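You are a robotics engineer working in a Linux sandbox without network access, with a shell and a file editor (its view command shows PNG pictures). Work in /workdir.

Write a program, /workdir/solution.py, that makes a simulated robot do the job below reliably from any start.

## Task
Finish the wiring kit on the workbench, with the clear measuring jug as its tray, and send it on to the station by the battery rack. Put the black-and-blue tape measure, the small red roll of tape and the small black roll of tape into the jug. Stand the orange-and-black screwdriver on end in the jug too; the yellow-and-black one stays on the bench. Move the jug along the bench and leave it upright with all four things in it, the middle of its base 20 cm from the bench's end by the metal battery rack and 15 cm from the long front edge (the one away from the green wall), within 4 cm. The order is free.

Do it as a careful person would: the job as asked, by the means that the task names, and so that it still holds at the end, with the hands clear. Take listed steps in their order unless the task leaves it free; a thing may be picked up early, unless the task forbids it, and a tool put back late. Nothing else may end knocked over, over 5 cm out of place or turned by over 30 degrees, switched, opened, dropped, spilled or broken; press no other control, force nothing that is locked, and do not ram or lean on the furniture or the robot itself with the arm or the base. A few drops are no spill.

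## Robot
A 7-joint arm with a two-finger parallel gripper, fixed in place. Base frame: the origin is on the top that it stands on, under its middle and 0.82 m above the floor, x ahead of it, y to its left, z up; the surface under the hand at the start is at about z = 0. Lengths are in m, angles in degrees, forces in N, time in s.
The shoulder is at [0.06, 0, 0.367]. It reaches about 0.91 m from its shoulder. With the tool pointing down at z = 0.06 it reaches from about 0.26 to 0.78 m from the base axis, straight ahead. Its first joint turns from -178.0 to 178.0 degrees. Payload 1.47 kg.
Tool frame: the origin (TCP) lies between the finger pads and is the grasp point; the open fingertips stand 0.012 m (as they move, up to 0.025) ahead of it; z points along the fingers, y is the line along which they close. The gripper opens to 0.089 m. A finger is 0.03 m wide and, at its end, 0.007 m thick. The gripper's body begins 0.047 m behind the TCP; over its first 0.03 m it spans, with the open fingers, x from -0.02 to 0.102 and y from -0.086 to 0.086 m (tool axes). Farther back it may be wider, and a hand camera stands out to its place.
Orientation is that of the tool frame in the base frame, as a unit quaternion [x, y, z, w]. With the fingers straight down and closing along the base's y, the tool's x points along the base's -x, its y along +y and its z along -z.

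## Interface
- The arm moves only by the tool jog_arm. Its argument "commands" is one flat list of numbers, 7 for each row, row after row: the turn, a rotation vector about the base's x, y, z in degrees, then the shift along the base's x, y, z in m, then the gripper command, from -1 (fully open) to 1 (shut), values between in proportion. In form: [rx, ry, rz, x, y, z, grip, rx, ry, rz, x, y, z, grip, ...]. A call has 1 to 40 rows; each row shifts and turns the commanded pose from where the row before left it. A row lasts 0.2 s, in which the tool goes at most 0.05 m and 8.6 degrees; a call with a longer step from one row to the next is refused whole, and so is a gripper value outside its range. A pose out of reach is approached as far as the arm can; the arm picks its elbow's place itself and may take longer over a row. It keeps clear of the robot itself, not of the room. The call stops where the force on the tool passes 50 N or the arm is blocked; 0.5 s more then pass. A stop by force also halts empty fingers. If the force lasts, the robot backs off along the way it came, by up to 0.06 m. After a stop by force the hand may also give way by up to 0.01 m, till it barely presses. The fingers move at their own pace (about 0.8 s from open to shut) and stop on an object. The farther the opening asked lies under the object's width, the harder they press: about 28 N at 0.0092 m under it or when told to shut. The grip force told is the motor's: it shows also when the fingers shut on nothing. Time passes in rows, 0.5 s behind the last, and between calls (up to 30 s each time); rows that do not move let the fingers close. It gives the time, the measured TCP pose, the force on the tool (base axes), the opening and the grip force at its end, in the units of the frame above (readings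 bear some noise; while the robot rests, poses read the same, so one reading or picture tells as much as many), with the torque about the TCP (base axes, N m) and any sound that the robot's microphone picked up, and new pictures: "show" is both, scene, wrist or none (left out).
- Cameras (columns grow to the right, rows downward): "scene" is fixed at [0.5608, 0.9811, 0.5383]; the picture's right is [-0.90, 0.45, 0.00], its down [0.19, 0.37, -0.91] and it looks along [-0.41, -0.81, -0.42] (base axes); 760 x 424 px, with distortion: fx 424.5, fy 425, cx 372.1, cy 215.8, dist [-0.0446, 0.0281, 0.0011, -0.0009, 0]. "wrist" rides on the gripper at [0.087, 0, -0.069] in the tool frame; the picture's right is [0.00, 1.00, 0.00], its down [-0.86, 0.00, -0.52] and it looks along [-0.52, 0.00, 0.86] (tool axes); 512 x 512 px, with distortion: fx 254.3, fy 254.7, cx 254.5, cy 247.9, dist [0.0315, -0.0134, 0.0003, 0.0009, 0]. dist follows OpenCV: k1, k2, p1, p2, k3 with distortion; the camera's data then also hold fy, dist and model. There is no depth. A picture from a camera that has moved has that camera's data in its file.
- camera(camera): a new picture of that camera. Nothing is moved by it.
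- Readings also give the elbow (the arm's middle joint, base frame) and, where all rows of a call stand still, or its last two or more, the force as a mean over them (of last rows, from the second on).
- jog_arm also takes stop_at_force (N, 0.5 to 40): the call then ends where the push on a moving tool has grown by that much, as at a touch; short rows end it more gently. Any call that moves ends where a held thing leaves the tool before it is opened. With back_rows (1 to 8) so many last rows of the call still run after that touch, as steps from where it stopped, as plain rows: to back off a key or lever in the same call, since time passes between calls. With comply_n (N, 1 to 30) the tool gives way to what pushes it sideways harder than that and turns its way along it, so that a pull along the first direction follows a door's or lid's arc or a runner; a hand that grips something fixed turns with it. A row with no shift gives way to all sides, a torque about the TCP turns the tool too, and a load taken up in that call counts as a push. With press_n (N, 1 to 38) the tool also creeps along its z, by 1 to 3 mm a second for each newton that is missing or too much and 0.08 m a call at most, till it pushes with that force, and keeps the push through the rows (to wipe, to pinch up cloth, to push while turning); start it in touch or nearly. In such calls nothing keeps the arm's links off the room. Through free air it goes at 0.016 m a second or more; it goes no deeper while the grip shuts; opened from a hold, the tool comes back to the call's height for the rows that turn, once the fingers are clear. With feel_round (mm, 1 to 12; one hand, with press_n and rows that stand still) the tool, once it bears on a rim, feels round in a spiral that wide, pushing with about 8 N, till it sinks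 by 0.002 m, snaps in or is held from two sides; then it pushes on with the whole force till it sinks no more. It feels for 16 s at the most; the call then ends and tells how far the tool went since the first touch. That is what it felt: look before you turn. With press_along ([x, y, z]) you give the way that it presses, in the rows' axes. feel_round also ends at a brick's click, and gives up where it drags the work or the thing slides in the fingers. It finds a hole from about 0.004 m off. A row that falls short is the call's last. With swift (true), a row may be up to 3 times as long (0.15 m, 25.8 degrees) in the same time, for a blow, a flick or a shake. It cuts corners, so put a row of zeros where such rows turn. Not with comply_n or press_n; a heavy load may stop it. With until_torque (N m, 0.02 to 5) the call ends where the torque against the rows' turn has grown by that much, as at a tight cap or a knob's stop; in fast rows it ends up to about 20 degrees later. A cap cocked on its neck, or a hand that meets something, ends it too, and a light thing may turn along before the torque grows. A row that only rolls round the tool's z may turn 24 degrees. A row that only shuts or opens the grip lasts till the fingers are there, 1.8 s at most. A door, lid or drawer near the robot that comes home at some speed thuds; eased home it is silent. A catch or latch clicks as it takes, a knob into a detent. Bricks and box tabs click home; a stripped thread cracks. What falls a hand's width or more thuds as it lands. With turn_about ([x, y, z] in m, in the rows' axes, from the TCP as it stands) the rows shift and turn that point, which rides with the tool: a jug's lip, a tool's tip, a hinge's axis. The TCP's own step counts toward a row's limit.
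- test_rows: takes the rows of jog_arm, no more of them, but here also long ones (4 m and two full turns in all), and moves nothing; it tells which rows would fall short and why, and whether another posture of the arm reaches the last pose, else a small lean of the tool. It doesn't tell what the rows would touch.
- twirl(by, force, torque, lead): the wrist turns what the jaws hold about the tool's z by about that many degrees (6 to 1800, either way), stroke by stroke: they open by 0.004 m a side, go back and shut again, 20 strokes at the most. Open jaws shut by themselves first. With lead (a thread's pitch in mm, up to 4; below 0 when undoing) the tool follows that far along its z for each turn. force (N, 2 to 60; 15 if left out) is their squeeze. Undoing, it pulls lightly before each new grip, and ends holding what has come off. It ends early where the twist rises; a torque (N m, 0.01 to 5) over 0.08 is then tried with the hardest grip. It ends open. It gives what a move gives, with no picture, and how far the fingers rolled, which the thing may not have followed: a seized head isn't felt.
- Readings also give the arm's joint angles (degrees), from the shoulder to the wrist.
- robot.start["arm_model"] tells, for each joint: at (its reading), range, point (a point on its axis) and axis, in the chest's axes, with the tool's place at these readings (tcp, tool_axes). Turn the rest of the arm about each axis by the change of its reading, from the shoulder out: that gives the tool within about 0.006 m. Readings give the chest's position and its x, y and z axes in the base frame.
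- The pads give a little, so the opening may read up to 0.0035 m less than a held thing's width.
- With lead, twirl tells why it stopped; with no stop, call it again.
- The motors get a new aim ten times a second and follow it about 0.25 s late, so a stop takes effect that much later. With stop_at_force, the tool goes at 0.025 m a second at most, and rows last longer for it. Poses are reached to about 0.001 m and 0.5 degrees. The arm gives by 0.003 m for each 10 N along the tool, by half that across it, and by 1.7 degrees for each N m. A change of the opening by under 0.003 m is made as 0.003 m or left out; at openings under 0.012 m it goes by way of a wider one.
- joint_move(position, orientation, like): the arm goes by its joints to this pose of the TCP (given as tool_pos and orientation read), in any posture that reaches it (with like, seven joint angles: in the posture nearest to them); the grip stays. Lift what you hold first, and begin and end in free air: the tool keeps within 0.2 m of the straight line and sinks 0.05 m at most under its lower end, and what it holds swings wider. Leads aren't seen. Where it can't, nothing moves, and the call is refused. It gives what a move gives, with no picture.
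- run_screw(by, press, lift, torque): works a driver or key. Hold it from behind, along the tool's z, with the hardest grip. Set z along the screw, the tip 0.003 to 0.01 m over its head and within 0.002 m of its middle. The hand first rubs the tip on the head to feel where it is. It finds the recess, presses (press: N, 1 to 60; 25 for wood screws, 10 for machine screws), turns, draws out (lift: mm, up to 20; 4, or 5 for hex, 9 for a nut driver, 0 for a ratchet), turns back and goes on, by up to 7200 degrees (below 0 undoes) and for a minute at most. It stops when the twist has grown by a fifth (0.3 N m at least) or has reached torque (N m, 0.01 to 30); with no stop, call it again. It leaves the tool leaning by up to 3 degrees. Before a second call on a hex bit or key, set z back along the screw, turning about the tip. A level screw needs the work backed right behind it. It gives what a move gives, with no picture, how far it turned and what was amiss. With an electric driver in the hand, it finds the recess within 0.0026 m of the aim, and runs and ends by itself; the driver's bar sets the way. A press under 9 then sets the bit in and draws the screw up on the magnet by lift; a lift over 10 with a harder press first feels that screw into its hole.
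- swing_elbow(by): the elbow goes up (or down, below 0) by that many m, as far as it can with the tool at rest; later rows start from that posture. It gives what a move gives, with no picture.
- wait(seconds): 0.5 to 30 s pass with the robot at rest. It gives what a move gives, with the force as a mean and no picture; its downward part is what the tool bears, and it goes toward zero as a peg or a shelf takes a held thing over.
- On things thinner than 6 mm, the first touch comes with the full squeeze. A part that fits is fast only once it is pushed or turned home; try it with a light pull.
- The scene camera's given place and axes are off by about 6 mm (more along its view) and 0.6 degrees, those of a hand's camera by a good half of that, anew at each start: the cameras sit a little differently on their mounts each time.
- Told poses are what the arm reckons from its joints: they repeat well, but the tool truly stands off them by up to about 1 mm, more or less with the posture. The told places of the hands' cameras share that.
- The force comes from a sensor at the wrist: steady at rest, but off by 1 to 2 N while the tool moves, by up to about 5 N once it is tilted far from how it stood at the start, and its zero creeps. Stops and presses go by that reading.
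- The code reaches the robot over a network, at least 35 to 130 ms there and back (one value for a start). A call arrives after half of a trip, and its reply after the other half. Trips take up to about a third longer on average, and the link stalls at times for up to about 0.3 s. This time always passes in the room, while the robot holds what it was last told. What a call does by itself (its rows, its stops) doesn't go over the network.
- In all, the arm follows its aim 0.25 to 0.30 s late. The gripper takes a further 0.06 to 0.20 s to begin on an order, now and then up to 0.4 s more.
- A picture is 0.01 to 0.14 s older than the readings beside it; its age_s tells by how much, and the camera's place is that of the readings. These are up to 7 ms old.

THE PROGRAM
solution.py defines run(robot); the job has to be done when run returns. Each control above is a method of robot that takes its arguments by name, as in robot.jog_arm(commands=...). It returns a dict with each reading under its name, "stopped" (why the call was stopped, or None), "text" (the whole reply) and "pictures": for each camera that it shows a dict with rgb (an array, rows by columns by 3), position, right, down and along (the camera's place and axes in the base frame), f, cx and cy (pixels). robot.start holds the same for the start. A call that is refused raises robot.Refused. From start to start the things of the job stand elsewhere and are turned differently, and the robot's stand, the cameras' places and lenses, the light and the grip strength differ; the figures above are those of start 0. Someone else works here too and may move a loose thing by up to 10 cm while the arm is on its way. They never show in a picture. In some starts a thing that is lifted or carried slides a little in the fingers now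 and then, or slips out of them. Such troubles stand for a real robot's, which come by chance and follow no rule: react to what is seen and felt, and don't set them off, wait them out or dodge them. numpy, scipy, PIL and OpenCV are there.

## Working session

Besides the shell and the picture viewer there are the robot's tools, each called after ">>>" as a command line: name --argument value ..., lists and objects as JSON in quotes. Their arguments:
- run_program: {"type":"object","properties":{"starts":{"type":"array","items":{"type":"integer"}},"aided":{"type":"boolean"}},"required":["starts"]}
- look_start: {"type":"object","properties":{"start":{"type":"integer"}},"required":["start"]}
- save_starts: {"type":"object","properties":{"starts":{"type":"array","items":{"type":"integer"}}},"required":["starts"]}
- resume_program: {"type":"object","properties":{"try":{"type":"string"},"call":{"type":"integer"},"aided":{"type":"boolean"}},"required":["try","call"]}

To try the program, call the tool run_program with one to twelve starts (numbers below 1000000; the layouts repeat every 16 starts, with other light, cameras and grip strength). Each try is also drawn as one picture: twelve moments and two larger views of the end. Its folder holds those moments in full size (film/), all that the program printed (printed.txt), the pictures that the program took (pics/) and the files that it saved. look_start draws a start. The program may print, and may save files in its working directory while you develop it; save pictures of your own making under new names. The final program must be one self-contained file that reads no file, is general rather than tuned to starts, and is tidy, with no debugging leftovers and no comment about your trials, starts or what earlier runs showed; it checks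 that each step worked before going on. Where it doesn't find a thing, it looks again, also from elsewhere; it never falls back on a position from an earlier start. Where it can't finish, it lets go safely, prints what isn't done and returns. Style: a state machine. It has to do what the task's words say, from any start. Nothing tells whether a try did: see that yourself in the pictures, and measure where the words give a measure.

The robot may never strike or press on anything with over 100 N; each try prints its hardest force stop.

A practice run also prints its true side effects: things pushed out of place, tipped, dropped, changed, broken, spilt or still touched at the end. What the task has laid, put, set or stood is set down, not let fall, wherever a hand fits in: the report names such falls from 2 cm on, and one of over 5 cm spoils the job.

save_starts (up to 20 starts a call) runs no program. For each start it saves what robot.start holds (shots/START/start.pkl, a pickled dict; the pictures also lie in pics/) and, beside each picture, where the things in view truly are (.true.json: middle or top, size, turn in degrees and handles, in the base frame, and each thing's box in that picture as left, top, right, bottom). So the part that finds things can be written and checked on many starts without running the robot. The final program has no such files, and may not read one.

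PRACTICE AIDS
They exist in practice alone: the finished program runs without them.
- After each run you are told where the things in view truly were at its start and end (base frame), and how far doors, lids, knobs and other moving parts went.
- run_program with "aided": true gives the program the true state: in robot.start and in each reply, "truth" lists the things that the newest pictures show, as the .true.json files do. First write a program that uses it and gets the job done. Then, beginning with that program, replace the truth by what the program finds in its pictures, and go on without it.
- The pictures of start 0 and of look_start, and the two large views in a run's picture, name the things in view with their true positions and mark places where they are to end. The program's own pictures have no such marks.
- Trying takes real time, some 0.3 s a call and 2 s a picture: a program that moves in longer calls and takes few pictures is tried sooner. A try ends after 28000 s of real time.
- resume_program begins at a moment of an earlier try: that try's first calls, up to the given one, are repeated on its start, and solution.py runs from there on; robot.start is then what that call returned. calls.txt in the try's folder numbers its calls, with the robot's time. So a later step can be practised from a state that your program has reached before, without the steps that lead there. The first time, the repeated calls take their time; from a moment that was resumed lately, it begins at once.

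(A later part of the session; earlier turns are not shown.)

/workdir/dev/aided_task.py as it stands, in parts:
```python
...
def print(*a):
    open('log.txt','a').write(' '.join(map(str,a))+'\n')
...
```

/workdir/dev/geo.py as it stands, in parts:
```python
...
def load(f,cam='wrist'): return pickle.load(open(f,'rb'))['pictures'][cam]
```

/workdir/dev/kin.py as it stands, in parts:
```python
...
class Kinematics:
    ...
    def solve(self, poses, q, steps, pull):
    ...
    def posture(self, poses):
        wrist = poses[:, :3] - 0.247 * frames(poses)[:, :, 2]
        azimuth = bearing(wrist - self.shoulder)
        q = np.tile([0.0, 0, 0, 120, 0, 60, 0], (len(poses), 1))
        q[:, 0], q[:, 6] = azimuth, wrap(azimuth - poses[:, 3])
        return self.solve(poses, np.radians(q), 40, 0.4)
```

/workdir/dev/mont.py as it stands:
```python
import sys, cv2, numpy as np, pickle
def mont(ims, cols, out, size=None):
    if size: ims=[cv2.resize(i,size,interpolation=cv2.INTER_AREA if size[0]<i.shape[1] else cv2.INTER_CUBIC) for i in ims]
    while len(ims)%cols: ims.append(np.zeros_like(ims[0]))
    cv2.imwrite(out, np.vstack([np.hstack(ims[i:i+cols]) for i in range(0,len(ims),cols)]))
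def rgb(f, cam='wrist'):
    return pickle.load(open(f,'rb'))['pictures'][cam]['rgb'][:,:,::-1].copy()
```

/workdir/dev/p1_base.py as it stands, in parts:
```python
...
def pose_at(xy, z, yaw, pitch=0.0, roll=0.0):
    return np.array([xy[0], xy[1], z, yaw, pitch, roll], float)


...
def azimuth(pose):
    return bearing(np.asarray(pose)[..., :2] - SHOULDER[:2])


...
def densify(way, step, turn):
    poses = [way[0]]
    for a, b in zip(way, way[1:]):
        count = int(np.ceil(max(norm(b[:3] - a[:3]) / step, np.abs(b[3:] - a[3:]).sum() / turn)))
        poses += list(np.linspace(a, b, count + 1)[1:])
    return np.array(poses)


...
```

View /workdir/runs/006_start1/film.png

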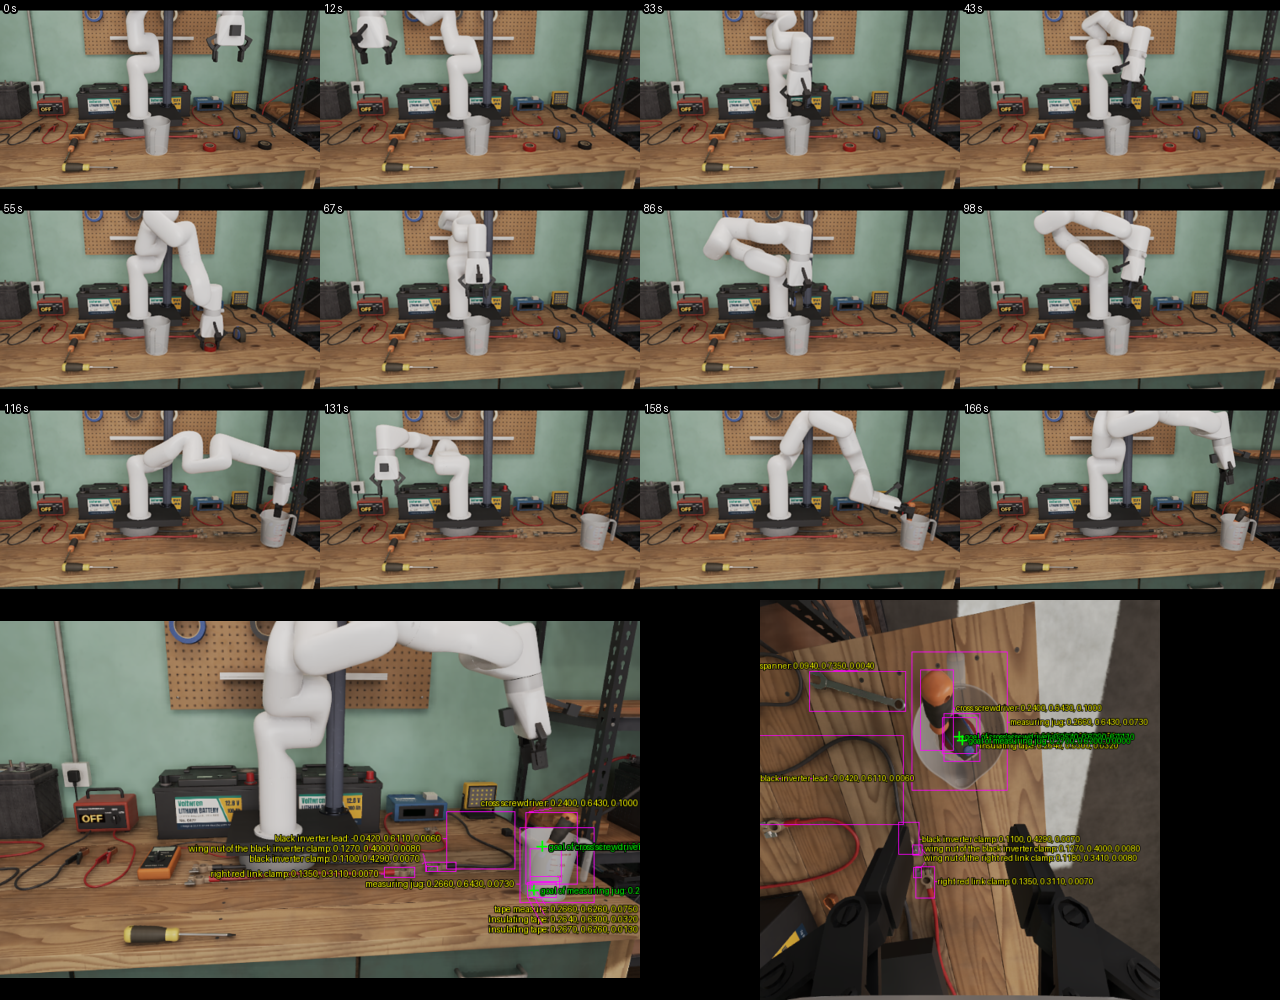

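```bash
cd /workdir; cat > dev/t2.py <<'EOF'
import sys,time; sys.path.insert(0,'/workdir/dev')
from kin import Kinematics, pickle
from p1_base import *
np.set_printoptions(precision=3,suppress=True,linewidth=200)
k=Kinematics(pickle.load(open('shots/8/start.pkl','rb')))
for G in ([0.27,0.62],[0.22,0.57]):
 G=np.array(G)
 for rel in (-90,-75,-60,-45,-30,30,45,60,75,90):
    yaw=azimuth(G)+rel
    way=[pose_at((0.30,-0.3),0.1,-90,-10),pose_at((0.33,0),0.1,-10,-10),pose_at(G-[0,0.2],0.1,yaw,-10),pose_at(G-[0,0.2],0.22,yaw,-10),pose_at(G,0.345,yaw,80),pose_at(G,0.175,yaw,80)]
    P=densify(way,0.02,4)
    q,e,_=k.posture(P[:1]); Q=[];E=[]
    for p in P:
        q,e,pts=k.solve(p[None],q,4,0); Q.append(np.degrees(q[0])); E.append(e[0])
    Q=np.array(Q)
    print(G,rel,'err %.3f'%max(E),'end',Q[-1].round(),'minJ6',Q[:,5].min().round(),'max|J5|',abs(Q[:,4]).max().round(),'max|J7|',abs(Q[:,6]).max().round(),'minJ4',Q[:,3].min().round(),pts[0,4],pts[0,3])
# planar closed form check
for r,z in ((0.33,0.27),(0.5,0.4),(0.7,0.27)):
    q,e,_=k.posture(np.array([[0.06+r,0,z,0,0,0]])); 
    a,b=r-0.076,z+0.247-0.367; d=np.hypot(a,b); U,F=0.2977,0.3512
    j2=90-np.degrees(np.arctan2(b,a)+np.arccos((U*U+d*d-F*F)/(2*U*d)))-10.2
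    j4=180-np.degrees(np.arccos((U*U+F*F-d*d)/(2*U*F)))+22.9
    print(np.degrees(q[0]).round(1),j2,j4,180-j2-j4)
EOF
python3 dev/t2.py
```

```text
[0.27 0.62] -90 err 0.000 end [ 89.  84.  14.  35. -84. 108. 123.] minJ6 25.0 max|J5| 84.0 max|J7| 126.0 minJ4 35.0 [0.026 0.635 0.259] [0.053 0.297 0.349]
[0.27 0.62] -75 err 0.000 end [ 81.  64.  20.  72. -93.  98. 136.] minJ6 26.0 max|J5| 93.0 max|J7| 136.0 minJ4 72.0 [0.033 0.582 0.271] [0.088 0.285 0.45 ]
[0.27 0.62] -60 err 0.000 end [  73.   55.   24.   92. -106.   89.  141.] minJ6 27.0 max|J5| 106.0 max|J7| 141.0 minJ4 92.0 [0.051 0.528 0.276] [0.117 0.262 0.496]
[0.27 0.62] -45 err 0.000 end [  64.   49.   28.  106. -122.   82.  145.] minJ6 27.0 max|J5| 122.0 max|J7| 145.0 minJ4 106.0 [0.081 0.478 0.279] [0.146 0.237 0.526]
[0.27 0.62] -30 err 0.000 end [  54.   45.   31.  116. -141.   74.  148.] minJ6 25.0 max|J5| 141.0 max|J7| 148.0 minJ4 116.0 [0.122 0.437 0.281] [0.177 0.209 0.543]
[0.27 0.62] 30 err 0.000 end [  0.  96.  66. 116. -38. -20. -64.] minJ6 -22.0 max|J5| 43.0 max|J7| 64.0 minJ4 116.0 [0.252 0.363 0.185] [0.349 0.05  0.313]
[0.27 0.62] 45 err 0.000 end [ -5. 102.  75. 110. -20.   7. -88.] minJ6 6.0 max|J5| 47.0 max|J7| 88.0 minJ4 110.0 [0.31  0.368 0.215] [0.347 0.028 0.294]
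[0.27 0.62] 60 err 0.000 end [ -0.  97.  76.  97.  -8.  32. -98.] minJ6 28.0 max|J5| 51.0 max|J7| 98.0 minJ4 97.0 [0.373 0.389 0.229] [0.349 0.05  0.317]
[0.27 0.62] 75 err 0.000 end [  10.   94.   74.   77.   -2.   57. -103.] minJ6 28.0 max|J5| 54.0 max|J7| 103.0 minJ4 77.0 [0.429 0.425 0.235] [0.338 0.1   0.333]
[0.27 0.62] 90 err 0.000 end [  30.   96.   72.   40.    0.   89. -106.] minJ6 28.0 max|J5| 58.0 max|J7| 106.0 minJ4 40.0 [0.473 0.474 0.239] [0.286 0.189 0.321]
[0.22 0.57] -90 err 0.000 end [ 80.  68.  31.  69. -90. 115. 140.] minJ6 23.0 max|J5| 90.0 max|J7| 140.0 minJ4 69.0 [-0.017  0.586  0.275] [0.082 0.289 0.434]
[0.22 0.57] -75 err 0.000 end [ 72.  59.  35.  90. -99. 108. 144.] minJ6 25.0 max|J5| 99.0 max|J7| 144.0 minJ4 90.0 [-0.013  0.528  0.278] [0.114 0.27  0.48 ]
[0.22 0.57] -60 err 0.000 end [  63.   54.   41.  107. -113.  102.  145.] minJ6 26.0 max|J5| 113.0 max|J7| 145.0 minJ4 107.0 [0.006 0.471 0.279] [0.149 0.246 0.509]
[0.22 0.57] -45 err 0.000 end [-21. -95. 107. 125.  -6.   3. 110.] minJ6 2.0 max|J5| 21.0 max|J7| 110.0 minJ4 125.0 [0.047 0.391 0.244] [-0.194  0.15   0.328]
[0.22 0.57] -30 err 0.000 end [-25. -95. 116. 130.  32. -24.  74.] minJ6 -25.0 max|J5| 32.0 max|J7| 74.0 minJ4 130.0 [0.094 0.346 0.197] [-0.182  0.165  0.317]
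[0.22 0.57] 30 err 0.013 end [  25.   40.   36.  124.  124.   50. -173.] minJ6 27.0 max|J5| 124.0 max|J7| 173.0 minJ4 124.0 [0.272 0.346 0.293] [0.248 0.123 0.563]
[0.22 0.57] 45 err 0.000 end [  13.   51.   47.  117.   92.   42. -162.] minJ6 27.0 max|J5| 93.0 max|J7| 162.0 minJ4 117.0 [0.312 0.358 0.289] [0.295 0.096 0.522]
[0.22 0.57] 60 err 0.000 end [   6.   65.   57.  109.   51.   40. -138.] minJ6 27.0 max|J5| 56.0 max|J7| 138.0 minJ4 109.0 [0.347 0.368 0.274] [0.332 0.072 0.463]
[0.22 0.57] 75 err 0.000 end [  10.   72.   56.   95.   29.   56. -124.] minJ6 27.0 max|J5| 54.0 max|J7| 124.0 minJ4 95.0 [0.39  0.395 0.259] [0.337 0.092 0.428]
[0.22 0.57] 90 err 0.000 end [  14.   88.   67.   74.    4.   75. -110.] minJ6 27.0 max|J5| 58.0 max|J7| 110.0 minJ4 74.0 [0.43  0.437 0.243] [0.333 0.12  0.358]
[  0.  -23.4   0.  149.6  -0.   53.7   0. ] -23.4398543733089 149.5947490130988 53.845105360210084
[  0.    4.   -0.  100.2  -0.   75.8   0. ] 3.9758116117911335 100.13301772190786 75.89117066630101
[ 0.  57.   0.  40.1  0.  82.9  0. ] 57.047884469328196 39.9545889474287 82.99752658324311
```

```bash
cd /workdir/runs/006_start1; ls L*; python3 -c "
import sys,glob; sys.path.insert(0,'/workdir/dev')
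from mont import *
fs=sorted(glob.glob('L*.png'))
ims=[]
for f in fs:
    if any(k in f for k in ('red',)): continue
    im=cv2.imread(f); cv2.putText(im,f[:-4],(5,500),0,1,(255,0,0),2); ims.append(im)
mont(ims,6,'/workdir/v/a.png',(300,300))
"
```

```text
L00_survey.png
L01_survey.png
L02_survey.png
L03_jug_first.png
L04_high_black.png
L05_low_black.png
L06_at_black.png
L07_grip_black.png
L08_over_black.png
L09_jug_after_black.png
L10_high_red.png
L11_low_red.png
L12_at_red.png
L13_grip_red.png
L14_over_red.png
L15_jug_after_red.png
L16_high_tape.png
L17_low_tape.png
L18_at_tape.png
L19_grip_tape.png
L20_over_tape.png
L21_jug_after_tape.png
L22_pinch.png
L23_jug_lifted.png
L24_jug_carried.png
L25_jug_goal.png
L26_high_orange.png
L27_low_orange.png
L28_at_orange.png
L29_grip_orange.png
L30_driver_carried.png
L31_driver_over.png
L32_driver_in.png
L33_jug_final.png
```

View /workdir/v/a.png

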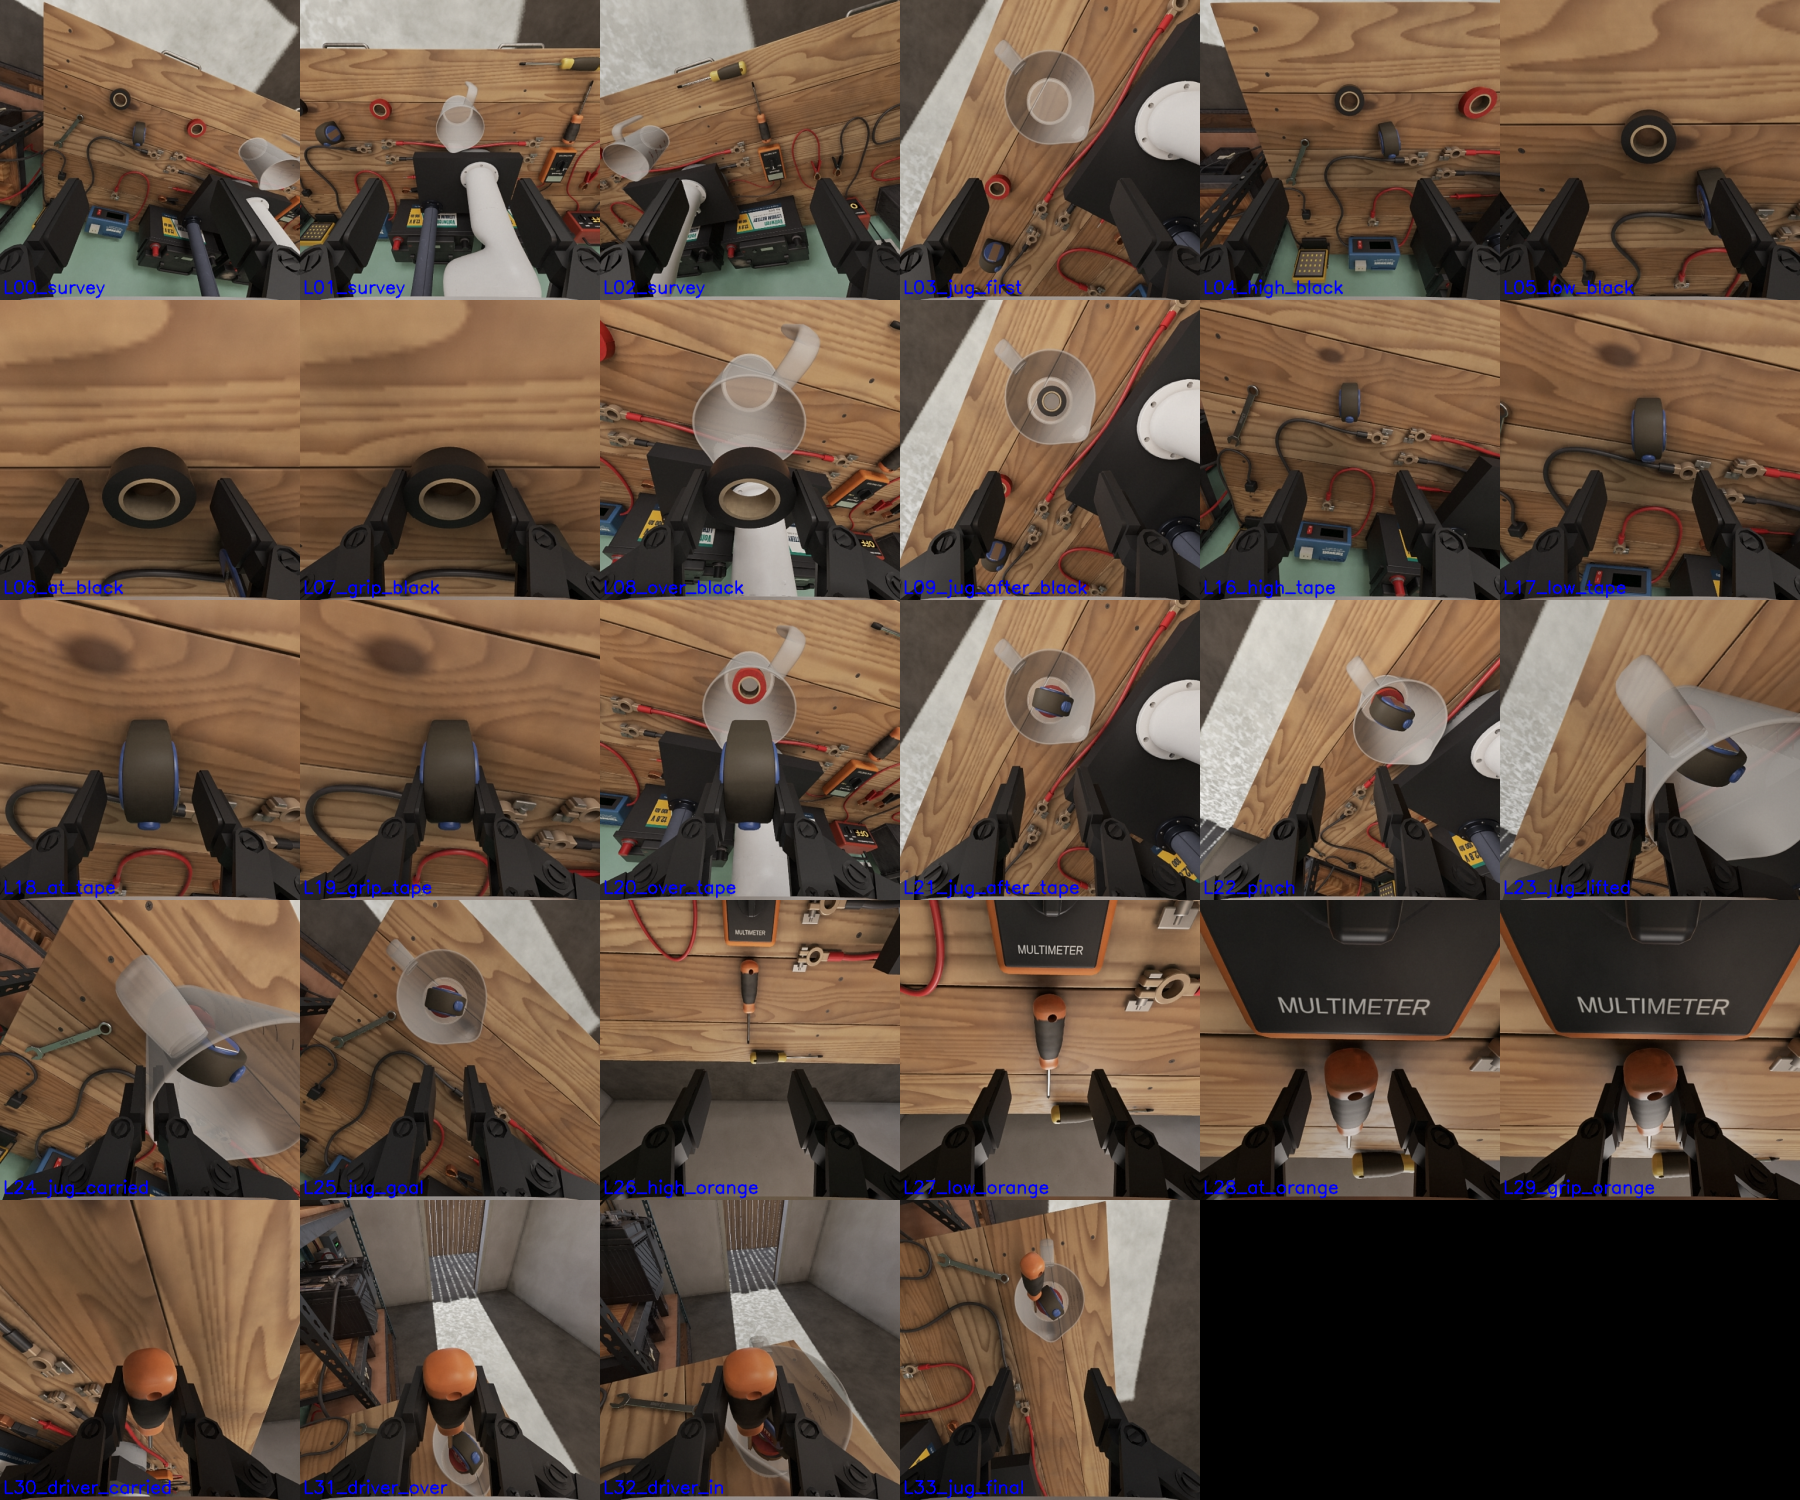

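```bash
cd /workdir; ls; ls dev runs shots v; cat dev/p1_base.py
```

```text
dev
pics
runs
shots
solution.py
start0
v
dev:
aided_task.py
geo.py
kin.py
lib0.py
mont.py
p1_base.py
p2_arm.py
t1.py
t2.py

runs:
002_start4
003_start8
004_start8
005_start8
006_start0
006_start1
006_start14
006_start2
006_start6
006_start8

shots:
0
1
10
11
12
13
14
15
2
3
4
5
6
7
8
9

v:
a.png
b.png
scene0.png
scene1.png
scene2.png
scene3.png
wrist.png
"""Packs the wiring kit into the measuring jug and takes the jug to the battery rack's end.

A pose is [x, y, z, yaw, pitch, roll]: at pitch = roll = 0 the fingers point straight down and
the tool's x (the camera's side) points along yaw; pitch swings the fingers toward that side.
"""
from dataclasses import dataclass, replace
from itertools import product

import cv2
import numpy as np
from scipy import ndimage, optimize
from scipy.spatial.transform import Rotation

# The task's measures.
FROM_END, FROM_FRONT = 0.20, 0.15

# The robot.
SHOULDER = np.array([0.06, 0.0, 0.367])
PLATE = np.array([[-0.17, -0.14, 0.05], [0.14, 0.22, 0.10]])
COLUMN_RADIUS = 0.065
FULL_GAP = 0.089
CAMERA_AT = np.array([0.087, 0.0, -0.069])
SAFE_HEIGHT = 0.27

# The things.
JUG_HEIGHT, JUG_RIM, JUG_BASE, JUG_FLOOR = 0.145, 0.060, 0.051, 0.004
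JUG_SPOUT, JUG_HANDLE = 0.072, 0.101
ROLL_RADIUS, ROLL_HEIGHT = 0.031, 0.019
MEASURE_SIZE = (0.072, 0.032, 0.067)
DRIVER_LENGTH, DRIVER_RADIUS = 0.204, 0.016
JUG, RED, BLACK, MEASURE = "jug", "red roll", "black roll", "tape measure"
DRIVER, SPARE = "orange screwdriver", "yellow screwdriver"


@dataclass
class Thing:
    """Where a thing is. yaw points along a jug's handle or toward a screwdriver's tip."""
    kind: str
    xy: np.ndarray
    yaw: float = 0.0
    flat: bool = True
    score: float = 0.0


class Setback(Exception):
    """A step didn't work out; the state machine takes stock and tries again."""


# ---------------------------------------------------------------- geometry

def wrap(angle):
    return (np.asarray(angle) + 180.0) % 360.0 - 180.0


def heading(angle):
    return np.stack([np.cos(np.radians(angle)), np.sin(np.radians(angle))], -1)


def bearing(vector):
    vector = np.asarray(vector)
    return np.degrees(np.arctan2(vector[..., 1], vector[..., 0]))


def norm(vector):
    return np.linalg.norm(vector, axis=-1)


def pose_at(xy, z, yaw, pitch=0.0, roll=0.0):
    return np.array([xy[0], xy[1], z, yaw, pitch, roll], float)


def at_height(pose, z):
    return np.r_[pose[:2], z, pose[3:]]


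def rotation(poses):
    angles = np.asarray(poses)[..., 3:] * [1, -1, 1] + [0, 0, 180]
    return Rotation.from_euler("ZYX", angles, degrees=True)


def to_base(poses, points):
    """Points given in the tool frame, at one pose or many."""
    poses = np.asarray(poses)
    return points @ np.swapaxes(rotation(poses).as_matrix(), -1, -2) + poses[..., None, :3]


def to_tool(pose, points):
    return (points - pose[:3]) @ rotation(pose).as_matrix()


def placed(points, xy, yaw):
    """Points given in a thing's own frame, in the base frame."""
    c, s = heading(yaw)
    return points @ np.array([[c, s, 0], [-s, c, 0], [0, 0, 1]]) + [xy[0], xy[1], 0]


def unplaced(points, xy, yaw):
    return placed(points - [xy[0], xy[1], 0], (0, 0), -yaw)


def circle(radius, z, count=24):
    return np.c_[radius * heading(np.arange(count) * 360 / count), np.full(count, z)]


def lattice(low, high, counts):
    return np.array(list(product(*map(np.linspace, low, high, counts))))


def azimuth(pose):
    return bearing(np.asarray(pose)[..., :2] - SHOULDER[:2])


def unwound(pose):
    """The same pose, with the yaw that the wrist gets to without passing its stop."""
    return np.r_[pose[:3], azimuth(pose) + wrap(pose[3] - azimuth(pose)), pose[4:]]


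def densify(way, step, turn):
    poses = [way[0]]
    for a, b in zip(way, way[1:]):
        count = int(np.ceil(max(norm(b[:3] - a[:3]) / step, np.abs(b[3:] - a[3:]).sum() / turn)))
        poses += list(np.linspace(a, b, count + 1)[1:])
    return np.array(poses)


def fingertip(gap):
    """How far the fingertips stand ahead of the TCP; they swing on 55 mm links."""
    return np.sqrt(0.055 ** 2 - (0.0355 - (FULL_GAP - gap) / 2) ** 2) - 0.030


def finger_points(gap):
    """Points on the finger and its knuckle on the tool's +y side."""
    inner, tip = gap / 2, fingertip(gap)
    outline = ((0.0, 0.007), (0.012, 0.011), (0.025, 0.012), (0.038, 0.018), (0.048, 0.026),
               (0.058, 0.035), (0.070, 0.047), (0.085, 0.040))
    return np.array([[x, y, tip - back] for back, thick in outline
                     for x in (-0.015, 0, 0.015) for y in (inner, inner + thick)])


def hand_points(gap):
    """Points on the whole hand and the wrist, in the tool frame."""
    finger = finger_points(gap)
    body = [lattice((-x, -0.05, z), (x, 0.05, z), (3, 7, 1))
            for x, z in ((0.02, -0.047), (0.027, -0.07), (0.036, -0.10), (0.038, -0.13))]
    wrist = [circle(0.042, z, 10) for z in np.arange(-0.16, -0.3, -0.03)]
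    camera = lattice((0.074, -0.014, -0.10), (0.110, 0.014, -0.060), (3, 2, 3))
    strut = np.linspace((0.08, 0, -0.09), (0.04, 0, -0.125), 4)
    return np.vstack([finger, finger * [1, -1, 1], *body, *wrist, camera, strut])


def box_distance(points, low, high):
    out = np.maximum(np.subtract(low, points), np.subtract(points, high))
    return norm(np.maximum(out, 0)) + np.minimum(out.max(-1), 0)


def extent(thing):
    """Length, width and height of a roll or the tape measure, as it rests."""
    if thing.kind == MEASURE:
        length, thick, height = MEASURE_SIZE
    else:
        length, thick, height = 2 * ROLL_RADIUS, ROLL_HEIGHT, 2 * ROLL_RADIUS
    return (length, height, thick) if thing.flat else (length, thick, height)


def jug_radius(z):
    return JUG_BASE + (JUG_RIM - JUG_BASE) * np.clip(z / JUG_HEIGHT, 0, 1)


def distance_to(thing, points):
    """Distance of points from a thing; the jug is hollow."""
    p = unplaced(points, thing.xy, thing.yaw)
    radius, z = norm(p[..., :2]), p[..., 2]
    if thing.kind == JUG:
        wall = np.hypot(radius - jug_radius(z) + 0.001, np.maximum(z - JUG_HEIGHT, 0)) - 0.001
        handle = box_distance(p, (JUG_RIM, -0.011, 0.03), (JUG_HANDLE, 0.011, 0.138))
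        spout = box_distance(p, (-JUG_SPOUT, -0.015, 0.115), (-JUG_RIM, 0.015, JUG_HEIGHT))
        return np.minimum(wall, np.minimum(handle, spout))
    if thing.kind in (DRIVER, SPARE):
        half = DRIVER_LENGTH / 2
        return np.minimum(box_distance(p, (-half, -0.017, -1), (0, 0.017, 0.031)),
                          box_distance(p, (0, -0.004, -1), (half + 0.01, 0.004, 0.02)))
    length, width, height = extent(thing)
    return box_distance(p, (-length / 2, -width / 2, -1), (length / 2, width / 2, height))


def distance_to_stand(points):
    """Distance from the robot's own plate and column."""
    column = norm(points[..., :2] - SHOULDER[:2]) - COLUMN_RADIUS
    return np.minimum(box_distance(points, *PLATE), column)


def outline_points(thing):
    """Points on a thing as it rests, for keeping it clear of others while it is carried."""
    if thing.kind == JUG:
        parts = [circle(jug_radius(z), z) for z in np.linspace(0, JUG_HEIGHT, 6)]
        own = np.vstack(parts + [np.linspace((JUG_HANDLE, 0, 0.03), (JUG_HANDLE, 0, 0.135), 5)])
    elif thing.kind == DRIVER:
        half = DRIVER_LENGTH / 2
        own = np.vstack([lattice((-half, -0.015, 0), (0, 0.015, 0.03), (6, 2, 2)),
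                         np.linspace((0, 0, 0.015), (half, 0, 0.015), 8)])
    elif thing.kind != MEASURE and thing.flat:
        own = np.vstack([circle(ROLL_RADIUS, z, 12) for z in (0, ROLL_HEIGHT)])
    else:
        length, width, height = 0.9 * np.array(extent(thing))
        own = lattice((-length / 2, -width / 2, 0), (length / 2, width / 2, height), (3, 3, 3))
    return placed(own, thing.xy, thing.yaw)
```

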